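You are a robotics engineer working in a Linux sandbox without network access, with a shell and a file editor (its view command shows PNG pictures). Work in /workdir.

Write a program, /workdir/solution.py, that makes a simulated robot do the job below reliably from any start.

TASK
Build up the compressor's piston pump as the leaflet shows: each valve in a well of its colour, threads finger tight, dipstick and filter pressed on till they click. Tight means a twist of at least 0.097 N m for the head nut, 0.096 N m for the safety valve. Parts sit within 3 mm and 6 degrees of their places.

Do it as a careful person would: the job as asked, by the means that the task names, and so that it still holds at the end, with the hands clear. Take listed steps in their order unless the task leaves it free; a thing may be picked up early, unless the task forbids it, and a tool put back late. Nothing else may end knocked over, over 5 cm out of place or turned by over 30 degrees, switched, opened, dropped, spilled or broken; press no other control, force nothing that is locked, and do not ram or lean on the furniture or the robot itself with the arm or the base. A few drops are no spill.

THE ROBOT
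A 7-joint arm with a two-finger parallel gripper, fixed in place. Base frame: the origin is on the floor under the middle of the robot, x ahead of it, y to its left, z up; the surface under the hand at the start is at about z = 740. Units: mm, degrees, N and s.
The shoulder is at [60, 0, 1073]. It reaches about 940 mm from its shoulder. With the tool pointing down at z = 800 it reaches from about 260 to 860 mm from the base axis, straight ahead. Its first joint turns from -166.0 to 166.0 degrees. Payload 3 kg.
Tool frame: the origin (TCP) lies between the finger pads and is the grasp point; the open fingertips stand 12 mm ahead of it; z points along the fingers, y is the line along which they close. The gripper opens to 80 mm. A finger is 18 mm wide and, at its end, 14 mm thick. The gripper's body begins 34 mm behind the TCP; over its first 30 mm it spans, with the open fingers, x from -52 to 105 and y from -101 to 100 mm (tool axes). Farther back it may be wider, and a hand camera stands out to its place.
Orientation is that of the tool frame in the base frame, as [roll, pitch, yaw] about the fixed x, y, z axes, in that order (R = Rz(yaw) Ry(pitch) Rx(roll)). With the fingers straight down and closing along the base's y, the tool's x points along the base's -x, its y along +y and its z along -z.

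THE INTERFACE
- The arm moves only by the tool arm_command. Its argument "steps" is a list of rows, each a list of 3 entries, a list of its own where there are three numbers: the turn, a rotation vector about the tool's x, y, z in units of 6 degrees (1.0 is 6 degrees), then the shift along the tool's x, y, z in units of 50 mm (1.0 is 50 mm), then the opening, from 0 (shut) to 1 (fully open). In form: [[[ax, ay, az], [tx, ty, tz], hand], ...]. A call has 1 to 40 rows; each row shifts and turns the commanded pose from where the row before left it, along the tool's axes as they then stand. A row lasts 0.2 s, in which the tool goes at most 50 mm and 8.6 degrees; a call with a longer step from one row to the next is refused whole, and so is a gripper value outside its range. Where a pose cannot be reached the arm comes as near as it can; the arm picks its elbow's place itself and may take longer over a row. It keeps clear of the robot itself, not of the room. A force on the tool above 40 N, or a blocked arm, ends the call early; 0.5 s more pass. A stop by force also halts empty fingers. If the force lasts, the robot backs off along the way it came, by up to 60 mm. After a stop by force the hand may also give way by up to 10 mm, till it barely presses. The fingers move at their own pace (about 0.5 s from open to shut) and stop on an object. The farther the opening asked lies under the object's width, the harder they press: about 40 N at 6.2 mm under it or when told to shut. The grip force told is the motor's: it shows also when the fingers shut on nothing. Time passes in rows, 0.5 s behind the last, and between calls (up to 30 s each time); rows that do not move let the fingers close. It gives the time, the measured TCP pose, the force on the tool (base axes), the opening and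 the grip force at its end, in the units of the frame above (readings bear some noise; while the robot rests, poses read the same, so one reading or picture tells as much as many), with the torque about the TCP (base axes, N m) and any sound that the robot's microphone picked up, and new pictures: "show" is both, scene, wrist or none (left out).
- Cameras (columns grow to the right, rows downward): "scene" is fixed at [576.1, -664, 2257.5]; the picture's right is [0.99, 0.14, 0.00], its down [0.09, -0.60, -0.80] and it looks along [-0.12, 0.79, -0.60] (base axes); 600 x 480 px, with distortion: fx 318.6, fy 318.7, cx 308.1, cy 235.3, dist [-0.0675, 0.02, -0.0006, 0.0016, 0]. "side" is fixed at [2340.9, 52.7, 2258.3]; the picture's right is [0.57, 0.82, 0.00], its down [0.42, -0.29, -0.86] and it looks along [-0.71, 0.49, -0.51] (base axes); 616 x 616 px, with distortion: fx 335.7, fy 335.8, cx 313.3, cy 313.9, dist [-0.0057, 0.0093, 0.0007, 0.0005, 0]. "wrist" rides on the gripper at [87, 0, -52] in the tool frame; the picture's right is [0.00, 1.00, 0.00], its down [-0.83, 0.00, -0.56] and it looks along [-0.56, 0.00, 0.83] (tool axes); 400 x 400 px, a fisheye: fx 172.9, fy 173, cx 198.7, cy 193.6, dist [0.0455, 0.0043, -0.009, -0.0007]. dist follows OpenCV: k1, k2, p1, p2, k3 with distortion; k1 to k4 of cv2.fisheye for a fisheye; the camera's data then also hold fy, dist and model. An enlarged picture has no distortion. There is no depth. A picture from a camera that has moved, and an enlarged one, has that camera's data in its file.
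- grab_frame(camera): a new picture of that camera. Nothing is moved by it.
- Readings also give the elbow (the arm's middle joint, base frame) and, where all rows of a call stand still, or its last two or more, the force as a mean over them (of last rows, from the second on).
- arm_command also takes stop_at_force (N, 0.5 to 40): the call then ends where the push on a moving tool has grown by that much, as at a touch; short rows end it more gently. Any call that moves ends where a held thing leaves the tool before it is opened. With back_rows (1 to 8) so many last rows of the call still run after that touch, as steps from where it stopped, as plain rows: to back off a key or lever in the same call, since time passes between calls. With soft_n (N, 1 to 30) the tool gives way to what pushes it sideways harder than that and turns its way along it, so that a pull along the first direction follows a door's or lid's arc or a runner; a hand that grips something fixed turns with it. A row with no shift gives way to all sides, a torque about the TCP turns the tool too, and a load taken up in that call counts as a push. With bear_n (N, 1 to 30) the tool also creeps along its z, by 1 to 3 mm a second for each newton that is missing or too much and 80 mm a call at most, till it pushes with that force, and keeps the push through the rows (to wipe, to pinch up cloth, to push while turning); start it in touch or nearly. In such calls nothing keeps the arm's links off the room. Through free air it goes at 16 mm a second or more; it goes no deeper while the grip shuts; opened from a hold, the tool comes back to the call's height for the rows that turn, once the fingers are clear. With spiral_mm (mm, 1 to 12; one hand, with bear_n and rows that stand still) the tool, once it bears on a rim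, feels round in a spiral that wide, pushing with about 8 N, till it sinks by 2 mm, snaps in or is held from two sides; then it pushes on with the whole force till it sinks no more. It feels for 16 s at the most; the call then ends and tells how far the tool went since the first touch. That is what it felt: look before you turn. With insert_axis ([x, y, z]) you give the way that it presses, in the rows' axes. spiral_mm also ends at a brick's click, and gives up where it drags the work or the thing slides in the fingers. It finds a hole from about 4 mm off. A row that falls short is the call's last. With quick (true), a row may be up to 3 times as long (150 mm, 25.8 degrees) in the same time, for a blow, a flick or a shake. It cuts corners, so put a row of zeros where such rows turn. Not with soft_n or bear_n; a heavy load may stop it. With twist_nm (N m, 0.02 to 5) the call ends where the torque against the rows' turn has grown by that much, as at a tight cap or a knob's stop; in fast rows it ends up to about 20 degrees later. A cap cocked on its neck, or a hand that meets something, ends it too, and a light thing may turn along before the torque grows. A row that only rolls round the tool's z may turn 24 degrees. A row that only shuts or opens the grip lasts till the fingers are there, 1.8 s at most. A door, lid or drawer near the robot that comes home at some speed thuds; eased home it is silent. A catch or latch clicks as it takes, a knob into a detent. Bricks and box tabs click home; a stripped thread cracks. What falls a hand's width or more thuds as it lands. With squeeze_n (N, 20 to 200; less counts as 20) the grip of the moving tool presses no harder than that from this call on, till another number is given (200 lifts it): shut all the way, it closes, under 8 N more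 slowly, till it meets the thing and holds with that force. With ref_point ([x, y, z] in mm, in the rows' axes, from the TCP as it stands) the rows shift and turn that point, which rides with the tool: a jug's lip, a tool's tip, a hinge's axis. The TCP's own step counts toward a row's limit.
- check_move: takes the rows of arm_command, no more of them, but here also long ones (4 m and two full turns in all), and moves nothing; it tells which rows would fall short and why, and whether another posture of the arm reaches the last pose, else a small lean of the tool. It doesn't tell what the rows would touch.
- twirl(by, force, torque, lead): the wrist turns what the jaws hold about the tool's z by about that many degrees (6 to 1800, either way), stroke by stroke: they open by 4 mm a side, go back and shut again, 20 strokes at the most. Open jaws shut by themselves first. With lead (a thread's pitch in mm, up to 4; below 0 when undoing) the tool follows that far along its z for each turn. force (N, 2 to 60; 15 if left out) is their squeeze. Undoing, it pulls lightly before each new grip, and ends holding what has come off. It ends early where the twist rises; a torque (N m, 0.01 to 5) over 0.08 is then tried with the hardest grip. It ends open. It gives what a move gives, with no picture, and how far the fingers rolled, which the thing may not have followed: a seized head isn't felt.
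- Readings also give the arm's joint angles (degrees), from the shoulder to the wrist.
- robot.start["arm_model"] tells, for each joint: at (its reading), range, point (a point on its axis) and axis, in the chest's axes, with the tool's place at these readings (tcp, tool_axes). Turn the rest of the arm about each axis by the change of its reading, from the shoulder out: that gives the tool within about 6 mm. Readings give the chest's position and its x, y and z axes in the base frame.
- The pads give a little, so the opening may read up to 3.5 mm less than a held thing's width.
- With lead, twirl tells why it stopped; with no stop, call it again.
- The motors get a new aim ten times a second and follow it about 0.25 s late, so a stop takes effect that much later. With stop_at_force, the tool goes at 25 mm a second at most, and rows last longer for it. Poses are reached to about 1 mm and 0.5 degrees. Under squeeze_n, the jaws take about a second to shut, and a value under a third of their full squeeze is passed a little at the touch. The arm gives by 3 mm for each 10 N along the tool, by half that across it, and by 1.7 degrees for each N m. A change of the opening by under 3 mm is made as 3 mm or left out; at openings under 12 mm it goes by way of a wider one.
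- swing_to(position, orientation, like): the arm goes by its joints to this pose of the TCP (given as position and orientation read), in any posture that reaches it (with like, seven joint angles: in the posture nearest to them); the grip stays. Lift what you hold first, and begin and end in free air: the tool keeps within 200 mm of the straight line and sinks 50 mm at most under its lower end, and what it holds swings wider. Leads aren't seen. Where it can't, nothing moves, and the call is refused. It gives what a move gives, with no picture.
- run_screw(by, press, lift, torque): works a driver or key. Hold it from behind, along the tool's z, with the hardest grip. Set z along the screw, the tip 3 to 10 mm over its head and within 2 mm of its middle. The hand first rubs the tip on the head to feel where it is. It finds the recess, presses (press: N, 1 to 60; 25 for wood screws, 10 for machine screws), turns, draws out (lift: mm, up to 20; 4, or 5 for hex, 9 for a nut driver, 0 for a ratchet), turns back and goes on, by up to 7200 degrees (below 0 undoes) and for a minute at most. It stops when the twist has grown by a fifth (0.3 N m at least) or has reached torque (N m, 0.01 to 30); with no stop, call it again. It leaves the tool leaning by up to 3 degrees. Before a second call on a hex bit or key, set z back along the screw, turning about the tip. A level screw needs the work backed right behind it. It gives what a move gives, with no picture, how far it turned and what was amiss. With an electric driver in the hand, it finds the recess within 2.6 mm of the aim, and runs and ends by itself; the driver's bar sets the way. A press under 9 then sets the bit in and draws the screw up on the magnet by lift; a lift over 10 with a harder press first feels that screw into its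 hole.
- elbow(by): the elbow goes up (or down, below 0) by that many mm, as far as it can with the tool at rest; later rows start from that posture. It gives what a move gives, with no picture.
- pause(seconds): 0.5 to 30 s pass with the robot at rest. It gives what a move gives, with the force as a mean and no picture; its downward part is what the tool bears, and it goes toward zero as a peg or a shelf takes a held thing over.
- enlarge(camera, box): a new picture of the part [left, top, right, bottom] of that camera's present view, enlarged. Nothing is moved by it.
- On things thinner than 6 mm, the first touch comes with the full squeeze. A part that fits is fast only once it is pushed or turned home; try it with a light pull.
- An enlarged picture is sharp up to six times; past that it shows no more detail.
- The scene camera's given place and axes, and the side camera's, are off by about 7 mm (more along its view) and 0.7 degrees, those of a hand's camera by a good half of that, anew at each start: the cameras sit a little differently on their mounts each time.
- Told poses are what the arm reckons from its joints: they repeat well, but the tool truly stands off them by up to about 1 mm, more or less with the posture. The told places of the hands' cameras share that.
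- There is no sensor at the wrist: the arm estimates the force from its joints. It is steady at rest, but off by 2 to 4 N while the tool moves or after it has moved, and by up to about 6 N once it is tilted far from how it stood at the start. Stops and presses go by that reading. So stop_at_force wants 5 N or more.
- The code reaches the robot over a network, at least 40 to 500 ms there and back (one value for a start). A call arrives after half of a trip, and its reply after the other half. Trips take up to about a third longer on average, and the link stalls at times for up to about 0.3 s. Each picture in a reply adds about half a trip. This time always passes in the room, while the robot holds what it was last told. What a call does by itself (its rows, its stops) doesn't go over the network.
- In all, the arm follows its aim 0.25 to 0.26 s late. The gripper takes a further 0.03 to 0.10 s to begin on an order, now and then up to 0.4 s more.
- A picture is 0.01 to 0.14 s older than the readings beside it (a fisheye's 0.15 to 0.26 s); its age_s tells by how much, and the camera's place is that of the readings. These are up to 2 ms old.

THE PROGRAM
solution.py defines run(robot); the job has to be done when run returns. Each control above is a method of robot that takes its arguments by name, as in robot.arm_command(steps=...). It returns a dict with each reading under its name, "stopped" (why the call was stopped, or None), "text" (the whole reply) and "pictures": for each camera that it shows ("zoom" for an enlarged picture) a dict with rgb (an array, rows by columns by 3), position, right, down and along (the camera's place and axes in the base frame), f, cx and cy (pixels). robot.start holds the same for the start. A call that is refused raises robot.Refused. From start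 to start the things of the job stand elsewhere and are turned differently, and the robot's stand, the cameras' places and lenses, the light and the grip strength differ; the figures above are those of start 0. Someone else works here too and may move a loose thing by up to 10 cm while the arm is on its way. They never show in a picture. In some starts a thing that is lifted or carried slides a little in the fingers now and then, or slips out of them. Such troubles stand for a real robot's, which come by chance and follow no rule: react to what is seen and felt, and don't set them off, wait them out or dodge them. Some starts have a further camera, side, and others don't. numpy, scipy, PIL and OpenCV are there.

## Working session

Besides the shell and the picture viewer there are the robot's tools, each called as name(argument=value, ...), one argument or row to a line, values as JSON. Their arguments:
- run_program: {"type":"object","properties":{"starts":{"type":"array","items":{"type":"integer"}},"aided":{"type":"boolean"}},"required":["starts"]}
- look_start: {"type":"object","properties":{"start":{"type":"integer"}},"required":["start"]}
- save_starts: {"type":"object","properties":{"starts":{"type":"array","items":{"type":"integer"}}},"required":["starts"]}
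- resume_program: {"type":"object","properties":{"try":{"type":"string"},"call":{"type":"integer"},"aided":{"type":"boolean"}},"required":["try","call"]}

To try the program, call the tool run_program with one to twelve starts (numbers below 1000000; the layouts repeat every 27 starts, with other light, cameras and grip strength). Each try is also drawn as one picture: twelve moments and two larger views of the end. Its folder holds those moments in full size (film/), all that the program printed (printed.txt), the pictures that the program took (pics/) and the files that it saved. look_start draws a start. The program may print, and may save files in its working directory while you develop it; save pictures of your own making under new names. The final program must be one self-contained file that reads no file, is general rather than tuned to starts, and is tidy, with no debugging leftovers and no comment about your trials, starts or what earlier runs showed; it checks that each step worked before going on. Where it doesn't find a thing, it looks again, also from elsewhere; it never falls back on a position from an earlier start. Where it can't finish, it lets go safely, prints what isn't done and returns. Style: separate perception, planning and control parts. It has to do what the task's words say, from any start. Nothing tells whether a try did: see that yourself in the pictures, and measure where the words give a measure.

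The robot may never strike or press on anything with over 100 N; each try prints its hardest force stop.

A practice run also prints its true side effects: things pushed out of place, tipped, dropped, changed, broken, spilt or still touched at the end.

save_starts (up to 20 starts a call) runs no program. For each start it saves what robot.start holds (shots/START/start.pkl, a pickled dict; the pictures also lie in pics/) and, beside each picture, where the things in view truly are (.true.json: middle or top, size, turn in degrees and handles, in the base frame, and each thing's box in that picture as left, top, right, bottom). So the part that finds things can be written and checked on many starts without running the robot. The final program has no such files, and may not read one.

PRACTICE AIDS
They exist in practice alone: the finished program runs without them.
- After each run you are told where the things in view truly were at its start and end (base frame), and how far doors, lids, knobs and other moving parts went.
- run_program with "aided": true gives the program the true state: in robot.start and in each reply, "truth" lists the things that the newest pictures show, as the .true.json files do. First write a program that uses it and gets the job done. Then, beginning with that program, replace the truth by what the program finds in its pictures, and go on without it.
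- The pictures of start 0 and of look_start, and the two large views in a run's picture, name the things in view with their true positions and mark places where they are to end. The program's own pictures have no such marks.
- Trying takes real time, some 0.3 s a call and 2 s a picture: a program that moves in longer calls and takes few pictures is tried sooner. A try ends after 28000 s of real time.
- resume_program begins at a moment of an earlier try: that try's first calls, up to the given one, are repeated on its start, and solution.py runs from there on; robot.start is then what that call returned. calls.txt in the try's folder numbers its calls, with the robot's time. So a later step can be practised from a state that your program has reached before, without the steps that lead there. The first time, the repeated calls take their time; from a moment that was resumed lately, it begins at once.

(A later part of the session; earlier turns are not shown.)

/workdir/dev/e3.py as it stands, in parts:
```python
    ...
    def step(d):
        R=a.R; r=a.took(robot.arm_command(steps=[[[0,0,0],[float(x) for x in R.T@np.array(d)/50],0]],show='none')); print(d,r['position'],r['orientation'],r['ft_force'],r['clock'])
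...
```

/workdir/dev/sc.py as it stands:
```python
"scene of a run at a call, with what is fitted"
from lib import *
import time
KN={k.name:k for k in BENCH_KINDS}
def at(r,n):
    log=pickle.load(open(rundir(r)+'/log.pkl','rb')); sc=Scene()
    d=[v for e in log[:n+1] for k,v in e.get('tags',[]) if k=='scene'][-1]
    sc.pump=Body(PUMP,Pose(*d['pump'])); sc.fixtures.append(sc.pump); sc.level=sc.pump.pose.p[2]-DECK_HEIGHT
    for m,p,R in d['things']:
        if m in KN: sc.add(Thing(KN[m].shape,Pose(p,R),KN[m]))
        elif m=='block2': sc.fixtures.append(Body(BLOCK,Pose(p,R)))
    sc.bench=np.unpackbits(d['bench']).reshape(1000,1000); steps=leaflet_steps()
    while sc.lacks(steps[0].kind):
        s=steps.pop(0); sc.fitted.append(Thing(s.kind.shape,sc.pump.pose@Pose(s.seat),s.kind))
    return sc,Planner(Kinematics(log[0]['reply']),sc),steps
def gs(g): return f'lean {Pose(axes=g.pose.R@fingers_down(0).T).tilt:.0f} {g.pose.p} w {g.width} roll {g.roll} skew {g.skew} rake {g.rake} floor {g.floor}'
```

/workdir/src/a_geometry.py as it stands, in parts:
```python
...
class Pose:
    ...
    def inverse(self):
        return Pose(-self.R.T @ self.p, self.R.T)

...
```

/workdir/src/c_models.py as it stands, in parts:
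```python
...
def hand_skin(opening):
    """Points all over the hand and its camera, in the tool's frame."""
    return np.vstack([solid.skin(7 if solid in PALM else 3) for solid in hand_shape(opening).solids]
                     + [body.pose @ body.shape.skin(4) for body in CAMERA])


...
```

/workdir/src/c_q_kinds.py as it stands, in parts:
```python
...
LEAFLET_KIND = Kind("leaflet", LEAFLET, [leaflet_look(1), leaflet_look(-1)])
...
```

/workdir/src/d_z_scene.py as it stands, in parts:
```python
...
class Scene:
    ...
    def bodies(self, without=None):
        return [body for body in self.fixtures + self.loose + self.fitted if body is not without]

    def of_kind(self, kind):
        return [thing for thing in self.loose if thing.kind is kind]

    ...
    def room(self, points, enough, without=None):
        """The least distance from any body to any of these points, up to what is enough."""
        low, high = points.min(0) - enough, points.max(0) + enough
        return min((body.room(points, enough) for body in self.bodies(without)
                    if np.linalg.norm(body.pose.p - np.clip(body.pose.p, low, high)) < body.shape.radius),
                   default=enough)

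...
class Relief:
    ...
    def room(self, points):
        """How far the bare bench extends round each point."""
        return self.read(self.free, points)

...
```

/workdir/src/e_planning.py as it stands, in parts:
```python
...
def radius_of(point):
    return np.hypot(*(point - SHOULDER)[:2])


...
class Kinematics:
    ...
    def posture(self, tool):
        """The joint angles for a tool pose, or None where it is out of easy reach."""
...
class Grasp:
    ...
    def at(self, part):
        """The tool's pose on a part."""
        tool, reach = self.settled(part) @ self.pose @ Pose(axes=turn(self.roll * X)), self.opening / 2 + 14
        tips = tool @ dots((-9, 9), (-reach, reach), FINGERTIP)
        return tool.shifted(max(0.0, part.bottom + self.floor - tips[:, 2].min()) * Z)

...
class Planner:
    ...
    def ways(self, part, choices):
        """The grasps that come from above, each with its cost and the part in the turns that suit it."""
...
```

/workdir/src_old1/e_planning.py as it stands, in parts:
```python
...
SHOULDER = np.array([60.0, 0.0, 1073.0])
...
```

```bash
cd /workdir && grep -n "def escapes" -A48 src/e_planning.py | head -5 && cd dev && python - <<'E'
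from sc import *
sc,pl,steps=at('043.10',299); step=steps[0]; part=sc.of_kind(step.kind)[0]; P=sc.pump.pose.inverse()
print('pump r',radius_of(sc.pump.pose.p),'robot in pump frame',(P@SHOULDER).round())
for t in sc.loose: print(t.kind.name,(P@t.middle).round() if t.kind is not LEAFLET_KIND else (P@t.pose.p).round(),round((P@t.pose).yaw),round(t.pose.tilt))
import collections
C=collections.Counter()
for c,g,G in pl.ways(part,step.spare):
    if g.rake or g.floor>2: continue
    for guise in G:
        tool=g.at(guise); pts=tool@hand_skin(g.opening)
        if part.room(pts,2)<.5: C['self']+=1; continue
        if np.min(pts[:,2])<sc.level: C['table']+=1; continue
        r=min((b.room(pts,20),getattr(getattr(b,'kind',0),'name','fix')) for b in sc.bodies(part))
        if r[0]<1.2: C[r[1]]+=1; continue
        q=pl.kinematics.posture(tool)
        C['reach' if q is None else 'wrist']+=1
print(C)
E
```

```text
429:    def escapes(self, part):
430-        """Points of a part, each with a shift that would take the part to a better place; the best first."""
431-        scene, relief, skin, found = self.scene, Relief(self.scene, part), part.shape.skin(8), []
432-        least = min(scene.room(part.pose @ skin, 1, part), 0) - 2
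433-        sizes = part.shape.high - part.shape.low
pump r 576.1042309504222 robot in pump frame [ 142. -558.  221.]
safety valve [-415.   49.  -59.] 45 0
head nut [ -90. -117. -107.] 77 0
head nut [-122.  -74. -107.] 108 0
head gasket [-233.  -94.  -97.] -7 0
head nut [-122.  107. -107.] 76 0
leaflet [ -54.  186. -112.] -1 0
red valve [ -22. -122. -105.] 45 0
blue valve [  31. -117. -105.] 45 0
red valve [ 337. -128. -105.] 45 0
blue valve [ 350. -214. -105.] 45 0
cylinder head [212. -99. -85.] -55 0
head nut [ 318. -173. -107.] 52 0
filter base [ 251.  128. -103.] 135 0
filter cover [348.  75. -98.] 45 0
filter element [ 442.   21. -101.] 45 0
valve plate [ -62.  150. -107.] -8 180
Counter({'leaflet': 657, 'table': 186, 'self': 160, 'fix': 5})
```

```bash
cd /workdir; ls; wc -l src/*.py; cat dev/build.sh; cat src/e_planning.py
```

```text
dev
pics
runs
shots
solution.py
src
src_old1
src_old2
src_old3
src_old4
src_old5
src_old6
start0
view
   101 src/a_geometry.py
   181 src/b_shapes.py
   110 src/c_models.py
   127 src/c_q_kinds.py
   211 src/d_perception.py
   113 src/d_spot.py
   166 src/d_z_scene.py
   572 src/e_planning.py
   196 src/f_control.py
   214 src/g_scout.py
   219 src/h_hand.py
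   175 src/i_job.py
  2385 total
#!/bin/bash
# build.sh [extra files]: dev build of solution.py
cd /workdir; cat src/*.py "$@" dev/wrapper.py > solution.py; python -c "import ast;ast.parse(open('/workdir/solution.py').read())"


# ======================================================================================
# Planning
# ======================================================================================

ALOFT = 1035.0  # the tool travels at this height, over everything on the bench,
ALOFT_RADIUS = 700.0  # and no farther than this from the shoulder
SCREW_LIFT = 2.2  # a screwed part is turned this much higher up than it is taken
SEATED = 2.0  # a part that is no farther over its seat than this sits in it
EASY_TWIST = 45.0  # the middle of the wrist's range, as a twist against the arm's bearing


def radius_of(point):
    return np.hypot(*(point - SHOULDER)[:2])


def polar_pose(angle, radius, height, twist=0.0, lean=0.0):
    """A tool pose as seen from the shoulder. A lean above zero points the fingers outward."""
    position = SHOULDER * (1, 1, 0) + radius * heading(angle) + height * Z
    return Pose(position, turn(angle * Z) @ turn(-lean * Y) @ fingers_down(twist))


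def twist_of(tool):
    """How far the hand is turned about its fingers, against the arm's bearing."""
    upright = turn(swing(tool.R[:, 2], -Z)) @ tool.R
    return wrap(bearing(-upright[:, 0]) - bearing(tool.p - SHOULDER) - EASY_TWIST) + EASY_TWIST


def poses_between(start, goal, spacing=15.0, degrees=8.0):
    """Poses on the straight way to a goal, with the hand turning the way that the wrist can."""
    ends = np.array([np.r_[tool.p, swing(-Z, tool.R[:, 2]), bearing(tool.p - SHOULDER) + twist_of(tool)]
                     for tool in (start, goal)])
    change = ends[1] - ends[0]
    count = max(np.hypot(*change[:2]) / spacing, np.linalg.norm(change[3:]) / degrees)
    return [Pose(row[:3], turn(row[3:6]) @ fingers_down(row[6]))
            for row in np.linspace(*ends, int(count) + 2)]


class Kinematics:
    """The arm's chain of joints, and its postures with the elbow up."""

    MARGIN = 6.0
    LEAST_BEND = 32.0  # an elbow that is straighter than this follows badly

    def __init__(self, start):
        model = start["arm_model"]
        chest = Pose(start["chest position"], np.array(start["chest axes"]).T)
        self.zero, self.range = np.array(model["at"]), np.array(model["range"], float)
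        self.range += (self.MARGIN, -self.MARGIN)
        self.range[3, 0] = self.LEAST_BEND
        self.points, self.axes = chest @ model["point"], np.array(model["axis"]) @ chest.R.T
        self.tool = chest @ Pose(model["tcp"], np.array(model["tool_axes"]).T)

    def chain(self, angles):
        """The joints' points and axes, and the tool's pose, at these angles."""
        moved, points, axes = Pose(), [], []
        for point, axis, change in zip(self.points, self.axes, np.radians(angles - self.zero)):
            points.append(moved @ point)
            axes.append(moved.R @ axis)
            rotation = cv2.Rodrigues(axis * change)[0]
            moved = moved @ Pose(point - rotation @ point, rotation)
        return np.array(points), np.array(axes), moved @ self.tool

    def posture(self, tool):
        """The joint angles for a tool pose, or None where it is out of easy reach."""
        angles = np.array([bearing(tool.p - SHOULDER), 20, 0, 100, 0, 60, -twist_of(tool)])
        free = [0, 1, 3, 4, 5, 6]
        for _ in range(25):
            points, axes, reached = self.chain(angles)
            miss = np.r_[(tool.p - reached.p) / 300, cv2.Rodrigues(tool.R @ reached.R.T)[0][:, 0]]
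            if np.abs(miss).max() < 1e-3:
                within = (angles >= self.range[:, 0]) & (angles <= self.range[:, 1])
                is_singular = abs(angles[5]) < 12 and abs(angles[4]) > 30
                return angles if within.all() and not is_singular else None
            slopes = np.c_[np.cross(axes, reached.p - points) / 300, axes][free]
            step = np.degrees(np.linalg.solve(slopes @ slopes.T + 1e-4 * np.eye(6), slopes @ miss))
            angles[free] += step / max(1.0, np.abs(step).max() / 20)
        return None

    def wrist_skin(self, angles):
        """Points all over the wrist and the forearm."""
        points, axes, _ = self.chain(angles)
        along = axes[4] * np.sign(axes[4] @ (points[3] - points[5]))
        return Pose(points[5], np.c_[along, np.cross(axes[5], along), axes[5]]) @ WRIST_SKIN

    def ascent(self, tool):
        """The way from a pose up to where the arm may swing, and the posture there, or None."""
        straight = (tool.shifted(max(0.0, z - tool.p[2]) * Z) for z in (970, 930, 890))
        clear = next((pose for pose in straight if self.posture(pose) is not None), None)
        inward = -heading(bearing(tool.p - SHOULDER))
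        for shift in (0, 40, -40, 80, -80, -120, 130, -170) if clear else ():
            shift += max(0.0, radius_of(tool.p) - ALOFT_RADIUS)
            above = tool.shifted(shift * inward + max(0.0, ALOFT - tool.p[2]) * Z)
            angles = self.posture(above)
            if angles is not None:
                return clear, above, angles
        return None


@dataclass(eq=False)
class Grasp:
    """The tool's pose in a part's frame, the part's width there, and what speaks against it."""
    pose: Pose
    width: float
    cost: float
    floor: float  # the fingertips stay this far over the part's lowest point
    roll: float  # the hand comes in tipped sideways by this much
    skew: float  # the part turns by this much as the jaws shut on it,
    rake: float  # and one finger draws it this far to the middle

    @property
    def opening(self):
        return self.width + 11 + 2 * abs(self.rake)

    def settled(self, part):
        """The pose that a part takes as the jaws shut."""
        return part.pose @ Pose.level((0, 0, 0), self.skew) @ Pose(self.rake * Y)

    def at(self, part):
        """The tool's pose on a part."""
        tool, reach = self.settled(part) @ self.pose @ Pose(axes=turn(self.roll * X)), self.opening / 2 + 14
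        tips = tool @ dots((-9, 9), (-reach, reach), FINGERTIP)
        return tool.shifted(max(0.0, part.bottom + self.floor - tips[:, 2].min()) * Z)

    def hold(self, part):
        """The part's pose in the tool's frame once the jaws have shut."""
        lift = (self.settled(part) @ self.pose).inverse() @ self.at(part).p
        return (self.pose @ Pose(lift * (1, 0, 1))).inverse()


def grasps(height, width, leans=(0,), shifts=(0,), rolls=(0,), skews=(0,), rakes=(0,), floors=(1.5,),
           azimuths=(0,), cost=0):
    """All grasps with these leans, shifts, rolls, skews and rakes, each either way."""
    signed = [sorted({sign * value for value in values for sign in (1, -1)})
              for values in (leans, shifts, rolls, skews, rakes)]
    found = []
    for lean, shift, roll, skew, rake, floor, azimuth in itertools.product(*signed, floors, azimuths):
        pose = Pose((shift, 0, height), fingers_down(azimuth) @ turn(lean * Y))
        oddness = (8 * abs(shift) / width + abs(roll) / 8 + abs(skew) / 8 + 2 * abs(rake) ** 0.5
                   + 2 * floors.index(floor))
        found.append(Grasp(pose, width, cost + oddness, floor, roll, skew, rake))
    return found


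def slab_grasps(height, *args, **options):
    return grasps(height, 56, *args, azimuths=(0, 180), **options)


def by_its_ends(length, tilt=90):
    """The grasps of a part that lies at this tilt in which the jaws shut along its axis."""
    return [Grasp(Pose(length / 2 * Z, fingers_down(0) @ turn(side * Y) @ turn(spin * Z) @ turn(lean * Y)),
                  length, cost=0, floor=1.5, roll=0, skew=0, rake=0)
            for side, spin, lean in itertools.product((tilt, -tilt), (90, -90), range(-30, 31, 15))]


def side_on(choices):
    """The grasps in which the hand camera does not look along the part's axis."""
    return [grasp for grasp in choices if abs(unit(grasp.pose @ CAMERA[0].pose.p - grasp.pose.p)[2]) < 0.88]


@dataclass(eq=False)
class Step:
    """One part and how it is fitted. Heights count from its seat."""
    kind: Kind
    seat: tuple  # in the pump's frame
    entry: float  # the height at which the part may first touch
    rest: float  # the height to which it is lowered
    fitting: list  # the grasps with which it can be fitted
    spare: list  # the grasps with which it can be moved to a better place, or set upright
    squeeze: float = 40.0
    gap: float = 5.0  # how far each finger opens when it lets go
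    sinks: float = 2.0  # if it catches no higher than this over its rest, it slides home when let go
    finish: str = "lay"  # or "press" or "screw"
    turns: int = 0  # the length of its thread
    twist: float = 0.0  # what counts as tight, in N m

    @property
    def spin(self):
        """How far the part may be turned in its seat before it looks the same again."""
        return {360: 1, 60: 30, ROUND: 0}[self.kind.period]

    def height_in(self, seat, pose):
        """How high a part with this pose is over its seat, or infinity if it is aside or askew."""
        off = seat.inverse() @ pose
        is_turned = self.kind.period == 360 and abs(off.yaw) > 4
        return np.inf if np.hypot(*off.p[:2]) > 2.2 or off.tilt > 4.5 or is_turned else abs(off.p[2])


def leaflet_steps():
    """The leaflet's steps in their order."""
    slight, steep, any_lean = range(0, 50, 5), range(36, 145, 9), range(0, 181, 6)
    gasket = [*slab_grasps(7, (0, 10, 20, 30), (0, 10, 20), (0, 4), floors=(-6,)),
              *slab_grasps(0, (33,), (0, 8), (0, 5, 10, 15), floors=(0,), cost=4),
              *slab_grasps(0, (0, 20), (0, 8), floors=(0,), cost=16)]
    astray = gasket + slab_grasps(7, slight, (0, 25, 50), floors=(-6, 0), cost=16)
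    dipstick = [*grasps(20, 14, steep), *grasps(2, 20, steep, floors=(2, 7.5), cost=2),
                *grasps(-23, 3.7, steep, floors=(3,), cost=5)]
    valve = [*grasps(8, 19, any_lean, (0, 3), floors=(1.5, 7.5)),
             *grasps(8, 19, any_lean, (0, 3), rakes=(14, 24)), *by_its_ends(15, 101)]
    nut = [*grasps(6, 13, any_lean, (0, 3), skews=(0, 15, 30)),
           *grasps(6, 13, range(0, 25, 3), (0, 3), skews=(0, 15, 30), rakes=(15, 27)), *by_its_ends(10)]
    by_its_bosses = grasps(36, 63, range(60, 121, 6), (2.5,), azimuths=(90, 270), cost=3)
    head = [*slab_grasps(25, range(0, 181, 8), (0, 15, 30), (0, 5, 10)),
            *[grasp for grasp in by_its_bosses if grasp.pose.p[0] > 0]]
    return [
        Step(COPPER_KIND, (0, 0, 0), STUD_TOP, 8, gasket, astray, squeeze=20),
        Step(DIPSTICK_KIND, OIL_HOLE, 36, 1.5, side_on(grasps(22, 14, (50, 57, 64, 85, 90, 95))),
             side_on(dipstick), squeeze=200, finish="press"),
        Step(PLATE_KIND, (0, 0, 1.5), STUD_TOP - 1.5, 0, slab_grasps(14, (0, 12)),
             slab_grasps(8, any_lean, (0, 20, 38, 52), (0, 4), rakes=(0, 6), floors=(1.5, 4))),
        *[Step(VALVE_KINDS["blue" if y > 0 else "red"], (x, y, 5.5), 6, 0, grasps(19.5, 17), valve,
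               gap=2, sinks=6.5)
          for x, y in WELLS],
        Step(MINT_KIND, (0, 0, 11.5), STUD_TOP - 11.5, 8, gasket, astray, squeeze=20),
        Step(HEAD_KIND, (0, 0, 13), STUD_TOP - 13, 0, slab_grasps(25) + slab_grasps(27, (12,)),
             head, squeeze=200),
        *[Step(NUT_KIND, (x, y, 39), STUD_TOP - 39, 8.2, grasps(13.5, 13), nut, gap=2.75,
               finish="screw", turns=6, twist=0.097)
          for x, y in STUDS],
        Step(SAFETY_KIND, (BOSS, 0, 44), 8.2, 3.6,
             [*grasps(24, 17, range(0, 36, 7), rolls=(0, 7), skews=(0, 15), floors=(12,)),
              *grasps(21, 17, range(45, 91, 9), skews=(30,), cost=2)],
             grasps(17, 17, steep, skews=(30,)) + grasps(31, 13, any_lean, skews=(0, 30), cost=3),
             gap=3, finish="screw", turns=3, twist=0.096),
        Step(BASE_KIND, (SPIGOT, 0, 55), 12.2, 1.5, grasps(23.5, 19), grasps(6, 49, any_lean),
             squeeze=200, finish="press"),
        Step(ELEMENT_KIND, (SPIGOT, 0, 60.3), 12.7, 0, grasps(22, 36),
             grasps(13, 36, any_lean, floors=(1.5, 8)) + by_its_ends(22), squeeze=20),
        Step(COVER_KIND, (SPIGOT, 0, 60.3), 22, 1.5, grasps(20, 50),
             grasps(15, 50, any_lean, floors=(1.5, 8)), squeeze=200, finish="press")]


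@dataclass
class Plan:
    """A part is taken as if it had the pose source, for its seat at the pose target or to be put down."""
    grasp: Grasp
    source: Pose
    target: Pose = None


@dataclass
class Nudge:
    """The shut fingers go from the pose tool by a shift, beside a part or bearing on it."""
    tool: Pose
    shift: np.ndarray
    bears: bool


def slide(part, point, shift):
    """The stages by which a part slides and turns on the level as one of its points is moved."""
    inertia, stages = np.sum(np.ptp(part.corners(), axis=0)[:2] ** 2) / 12, [part]
    for share in (0, 0.25, 0.5, 0.75):
        pivot = point + share * shift
        lever = (pivot - stages[-1].middle) * (1, 1, 0)
        yaw = np.degrees(np.cross(lever, shift / 4)[2] / (inertia + lever @ lever))
        stages.append(Body(part.shape, Pose.level(pivot + shift / 4, yaw) @ stages[-1].pose.shifted(-pivot)))
    return stages[1:]


def alike(pose, period):
    """The poses in which a thing with this period is the same as in this one."""
    return [pose @ Pose.level((0, 0, 0), yaw) for yaw in np.arange(0, 360, period or 15)]


def best_of(rated):
    """Of pairs of a rating (or None) and a choice, the one that is rated best, or two Nones."""
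    return max((pair for pair in rated if pair[0] is not None), key=lambda pair: pair[0],
               default=(None, None))


def release(kind, hold, opening):
    """How best to let go of a part so held, on the bench: a cost, the hand's lean and the part's drop.

    A part that has fallen over is turned as far upright as the hand can lean, and tips the rest.
    """
    leans = np.arange(-90, 91, 1.5)
    ups = (fingers_down(0) @ turn(np.outer(leans, Y)))[:, 2]
    skin = hand_skin(opening)[::3]
    lowest = (skin @ ups.T - np.where(skin[:, 2:] > -7, 0.5, 5)).min(0)
    drops = np.maximum((hold @ kind.shape.skin(3) @ ups.T).min(0) - lowest, 0)
    tilts = np.degrees(np.arccos(np.clip(ups @ hold.R[:, 2], -1, 1)))
    rests = np.array([look.resting.tilt for look in kind.looks])
    goal = rests.max() if kind.lies else 0
    results = goal if kind.lies else rests[np.abs(tilts[:, None] + 15 - rests).argmin(1)]
    costs = np.abs(results - goal) / 3 + np.abs(tilts - results) / 6 + drops / 2 + np.abs(leans) / 20
    best = np.argmin(costs)
< truncated lines 319-357 >
...      """Rates a pose in which the camera has to see the fingers, and by how the hand has fared there."""
        rating = self.rate(tool, opening, part, least)
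        doubt = sum(3 + 6 * (tool.angle_to(other) < 20) for other in self.letdowns
                    if np.linalg.norm(other.p - tool.p) < 15)
        if rating is None or doubt > 9 or self.scene.covers(tool.p[None], tool @ CAMERA[0].pose.p, part)[0]:
            return None
        return rating - doubt

    def ways(self, part, choices):
        """The grasps that come from above, each with its cost and the part in the turns that suit it."""
        pose, period = part.pose, part.kind.period
        if period == ROUND:
            is_lying = abs(pose.R[2, 2]) < 0.94
            side = np.cross(Z, pose.R[:, 2]) if is_lying else self.scene.pump.pose.R[:, 1]
            pose, period = pose @ Pose.level((0, 0, 0), bearing(side @ pose.R) - 90), 180 * is_lying
        guises = [Body(part.shape, guise) for guise in alike(pose, period)]
        verticals, found = np.array([guise.pose.R[2] for guise in guises]), []
        for grasp in choices:
            ups = verticals @ turn(grasp.skew * Z) @ grasp.pose.R @ turn(grasp.roll * X)
            slant = 0.06 if grasp.floor == 0 else 0.15 if grasp.skew else 0.4
            suits = (ups[:, 2] < -0.4) & (np.abs(ups[:, 1]) < slant)
            if suits.any():
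                lean = np.degrees(np.arccos(min(1.0, -ups[suits, 2].mean())))
                roll = np.degrees(np.arcsin(np.abs(ups[suits, 1]).mean()))
                found.append((grasp.cost + lean / 4 + roll / 2, grasp, list(itertools.compress(guises, suits))))
        return found

    def taking(self, part, grasp, guises):
        """The rating of the best of these turns of a part for a grasp, and that one."""
        def rate(guise):
            tool = grasp.at(guise)
            if part.room(tool @ hand_skin(grasp.opening), 2) < 0.5:
                return None
            return self.rate_for_work(tool, grasp.opening, part)
        return best_of((rate(guise), guise) for guise in guises)

    def stroke(self, step, seat):
        """Where the hand begins its strokes on a screwed part, and how far it can roll in each."""
        grasp = step.fitting[0]
        tools = [seat @ Pose(grasp.pose.p + SCREW_LIFT * Z, fingers_down(-angle))
                 for angle in range(0, 360, 10)]
        ratings = np.array([self.rate(tool, grasp.width + 2 * step.gap, least=0.2) or 0 for tool in tools])
        return best_of((rating + span / 30 if rating > 0 else None, (tool, span))
                       for first, tool in enumerate(tools) for span in (60, 120, 180, 240)
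                       for rating in [np.roll(ratings, -first)[:span // 10 + 1].min()])[1]

    def seating(self, step, seat, part, width, hold):
        """The rating of the best of the poses that a part so held may have in its seat, and that one."""
        poses = alike(seat, 360 if step.kind.period == 360 else 6 if step.gap < 3 else 15)
        if step.finish == "screw" and hold.R[2, 2] < -0.999:
            stroke = self.stroke(step, seat)
            poses = [Pose(seat.p, turn((stroke[0] @ hold).yaw * Z))] if stroke else poses
        tool = Pose(step.rest * Z) @ hold.inverse()
        return best_of((self.rate_for_work(pose @ tool, width + 2 * step.gap, part, 0.2), pose) for pose in poses)

    def fitting(self, part, step, seat):
        """The best plan to take a part from where it is straight to its seat, or None."""
        best, plan = -np.inf, None
        for cost, grasp, guises in sorted(self.ways(part, step.fitting), key=lambda way: way[0]):
            taken, guise = self.taking(part, grasp, guises) if best < self.BEST - cost else (None, None)
            if taken is not None and best < taken - cost:
                seated, target = self.seating(step, seat, part, grasp.width, grasp.hold(guise))
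                if seated is not None and best < min(taken, seated + 6) - cost:
                    best, plan = min(taken, seated + 6) - cost, Plan(grasp, guise.pose, target)
        return plan

    def moving(self, part, step):
        """The best plan to take a part so that it can be put down in a better way, or None."""
        ways = [(cost + release(part.kind, grasp.hold(guises[0]), grasp.opening)[0], grasp, guises)
                for cost, grasp, guises in self.ways(part, step.spare)]
        best, plan = -np.inf, None
        for cost, grasp, guises in sorted(ways, key=lambda way: way[0]):
            taken, guise = self.taking(part, grasp, guises) if best < self.BEST - cost else (None, None)
            if taken is not None and best < taken - cost:
                best, plan = taken - cost, Plan(grasp, guise.pose)
        return plan

    def placing(self, part, hold, opening, step, seat):
        """A pose on bare bench for a part so held, if possible one from which it can be fitted."""
        _, lean, drop = release(part.kind, hold, opening)
        spots = np.array([polar_pose(angle, radius, self.scene.level).p
                          for angle in range(-60, 121, 3) for radius in range(470, 701, 25)])
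        room = Relief(self.scene, part).room(spots) - 0.6 * part.shape.radius
        merits = (np.minimum(room, 60) + np.minimum(self.scene.pump.distance(spots + 60 * Z), 130) / 3
                  - apart(spots, part.middle) / 20 - 1000 * (room < 10))
        fallback = None
        for _ in range(16):
            spot = spots[np.argmax(merits)]
            merits[apart(spots, spot) < 45] -= 300
            rated = []
            for azimuth, lift in itertools.product(range(0, 360, 30), (0, 15) if drop > 10 else (0,)):
                body = Body(part.shape, Pose(axes=fingers_down(azimuth) @ turn(lean * Y)) @ hold)
                body.pose = body.pose.shifted(spot + (drop + lift) * Z - (*body.middle[:2], body.bottom))
                if self.scene.room(body.pose @ body.shape.skin(8), 10, part) >= 10:
                    rating = self.rate(body.pose @ hold.inverse(), opening, part, 6)
                    rated += [(rating - lift / 5, body)] if rating else []
            for _, body in sorted(rated, key=lambda pair: -pair[0])[:2]:
                fallback = fallback or body.pose
                if not rests_so(part.kind, body.pose, self.scene.level) or self.fitting(
                        Thing(part.shape, body.pose, part.kind), step, seat):
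                    return body.pose
        return fallback

    def escapes(self, part):
        """Points of a part, each with a shift that would take the part to a better place; the best first."""
        scene, relief, skin, found = self.scene, Relief(self.scene, part), part.shape.skin(8), []
        least = min(scene.room(part.pose @ skin, 1, part), 0) - 2
        sizes = part.shape.high - part.shape.low
        along = part.pose.R[:, np.argmax(sizes)] * sizes.max() * (1, 1, 0)
        shares = (0, 0.35, -0.35) if np.linalg.norm(along) > 40 else (0,)
        for share, angle, length in itertools.product(shares, range(0, 360, 20), (35, 70)):
            point, shift = part.middle + share * along, length * heading(angle)
            *passed, end = slide(part, point, shift)
            points = end.pose @ skin
            rooms = [scene.room(body.pose @ skin, 30, part) for body in (*passed, end)]
            if min(rooms) > least and relief.room(end.middle[None])[0] > 0:
                far = max(0, apart(points, SHOULDER).min() - 620) + max(0, 450 - radius_of(end.middle))
                merit = rooms[-1] / 2 + scene.room(points + 90 * Z, 110, part) / 2 - far / 3 - 10 * abs(share)
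                found.append((merit, point, shift))
        return sorted(found, key=lambda escape: -escape[0])

    def nudging(self, part):
        """The best way for the shut fingers to move a part that they cannot take, or None.

        They push it from the side where they can, or else bear on its top and draw it along.
        """
        best, nudge, skin, top = -np.inf, None, hand_skin(2), part.corners()[:, 2].max()
        pump = self.scene.pump.pose
        styles = [(floor, pump.R @ fingers_down(azimuth) @ turn(lean * Y), abs(lean) / 5 + cost)
                  for floor, cost in ((1.5, 0), (8.5, 3), (None, 15)) if top > part.bottom + 3 + (floor or -3)
                  for azimuth in range(0, 360, 30) for lean in (0, -15, -25, -35, -45, 20)]
        for merit, point, shift in self.escapes(part)[:40]:
            for floor, axes, cost in sorted(styles, key=lambda style: style[2]):
                cost += abs(wrap(bearing(axes[:, 1]) - bearing(shift), 90)) / 8 * bool(floor)
                if best >= merit - cost + self.BEST:
                    continue
                tool = Pose(point, axes) @ Pose(-FINGERTIP * Z)
                tool = tool.shifted((part.bottom + (floor or 0) - (tool @ skin)[:, 2].min()) * Z)
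                while part.room(tool @ skin, 3) < (3 if floor else 0.5):
                    tool = tool.shifted(-3 * unit(shift) if floor else 2 * Z)
                rating = self.rate_for_work(tool, 2, part)
                if rating is not None and best < merit - cost + rating and all(
                        self.rate(tool.shifted(share * shift), 2, part) for share in (1, 0.6, 0.3)):
                    best, nudge = merit - cost + rating, Nudge(tool, shift, bears=not floor)
        return nudge

    def awkward(self, steps):
        """The parts, each with its step, that could not go straight to their seats in their turn."""
        scene = copy.copy(self.scene)
        scene.loose, scene.fitted = list(scene.loose), list(scene.fitted)
        ahead, found = Planner(self.kinematics, scene), []
        for step in steps:
            seat = scene.pump.pose @ Pose(step.seat)
            parts = scene.of_kind(step.kind)
            part = next((part for part in parts if ahead.fitting(part, step, seat)), None)
            if parts and part is None:
                part = parts[0]
                found.append((part, step))
            scene.loose = [other for other in scene.loose if other is not part]
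            scene.fitted.append(Thing(step.kind.shape, seat, step.kind))
        return found

    def carrying(self, start, goal, part, hold, width):
        """A way for the hand and what it holds, or None.

        It keeps low up to some point, and from there on high enough for the rest. Of such ways it
        is the one on which a part that slips out would come to the least harm.
        """
        skin = np.vstack([hand_skin(width), hold @ part.shape.skin(4)])
        outline = hold @ part.shape.skin(np.inf)
        tight, wide = Relief(self.scene, part), Relief(self.scene, part, 10)

        def harm(way):
            points = np.array([tool @ outline for tool in way])
            risks = np.clip(1 - tight.room(points.reshape(-1, 3)) / 70, 0, 1).reshape(len(way), -1).mean(1)
            middles = points.mean(1)
            lengths = np.linalg.norm(np.diff(middles, axis=0), axis=1)
            return lengths @ ((middles[:, 2] - self.scene.level) * (1 + 4 * risks))[1:]

        def climb(tool, height):
            heights = np.linspace(tool.p[2], height, 2 + int(abs(height - tool.p[2]) / 20))
            return [Pose((*tool.p[:2], z), tool.R) for z in heights[1:-1]]

        def by_way_of(stop, heights_of):
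            low, high = poses_between(start, stop), poses_between(stop, goal)
            heights = heights_of(low + high)
            if None in heights:
                return None
            heights = minimum_filter1d(maximum_filter1d(heights, 7), 5)
            rest = np.maximum.accumulate(heights[len(low):][::-1])[::-1]
            low = [Pose((*tool.p[:2], z), tool.R) for tool, z in zip(low, heights)]
            high = [Pose((*tool.p[:2], z), tool.R) for tool, z in zip(high, rest)]
            return [start, *climb(start, heights[0]), *low, *climb(low[-1], rest[0]), *high]

        def roughly(route):
            return [tool.p[2] + wide.depth(tool @ outline) + self.HEADROOM for tool in route]

        def exactly(route):
            return [self.lowest(tool, skin, wide if k else tight) for k, tool in enumerate(route)]

        spots = goal.p + dots(range(-315, 316, 45), range(-315, 316, 45), 0)
        spots = spots[tight.room(spots + goal.R @ outline.mean(0)) > 35]
        stops = [Pose(spot, goal.R) for spot in (goal.p, start.p, *spots)]
        stops.sort(key=lambda stop: harm(by_way_of(stop, roughly)))
        ways = filter(None, (by_way_of(stop, exactly) for stop in stops[:8] + [goal]))
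        return min(ways, key=harm, default=None)

    def lowest(self, tool, skin, relief):
        """The least height at which the tool and the wrist are clear and in reach here, or None."""
        tool = tool.shifted((relief.depth(tool @ skin) + self.HEADROOM) * Z)
        for _ in range(6):
            angles = self.kinematics.posture(tool)
            lift = 25 if angles is None else relief.depth(self.kinematics.wrist_skin(angles)) + self.HEADROOM
            if lift < 1:
                return tool.p[2]
            tool = tool.shifted(lift * Z)
        return None

    def viewpoint(self, target, mount, twist=0.0):
        """A pose, high up, from which the hand camera looks down on a point of the bench."""
        rated = []
        for azimuth in bearing(target - SHOULDER) + np.arange(-90, 181, 45):
            for lean in (34, 24, 12, 0, -12):
                axes = fingers_down(azimuth) @ turn(lean * Y)
                along, offset = axes @ mount.R[:, 2], axes @ mount.p
                distance = max(390, (ALOFT + offset[2] - target[2]) / -along[2])
                tool = Pose(target - distance * along - offset, axes)
                if radius_of(tool.p) <= ALOFT_RADIUS:
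                    rated.append((lean - abs(wrap(twist_of(tool) - twist)) / 12, tool))
        rated.sort(key=lambda pair: -pair[0])
        return next((tool for _, tool in rated if self.rate(tool, FULL_OPENING, least=10)), None)

    def closeups(self, thing):
        """Up to two poses from which the hand camera sees a thing well, each from another side."""
        points = thing.middle + (thing.corners() - thing.middle) * (1, 1, 0) + 4 * Z
        rated = []
        angle, radius = bearing(thing.middle - SHOULDER), radius_of(thing.middle)
        for twist, height, lean in itertools.product(range(0, 360, 30), (80, 130, 190), (0, 22, -15)):
            tool = polar_pose(angle, radius, thing.middle[2], twist, lean) @ Pose(-height * Z)
            rating = self.rate(tool, FULL_OPENING, least=10)
            if rating:
                hidden = self.scene.covers(points, tool @ CAMERA[0].pose.p, thing)
                rated.append((rating - 30 * hidden.mean() - height / 30 - abs(lean) / 3, tool))
        first = best_of(rated)[1]
        second = best_of((rating + min(tool.angle_to(first), 90) / 5, tool)
                         for rating, tool in rated if tool.angle_to(first) > 45)[1]
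        return [tool for tool in (first, second) if tool]
```

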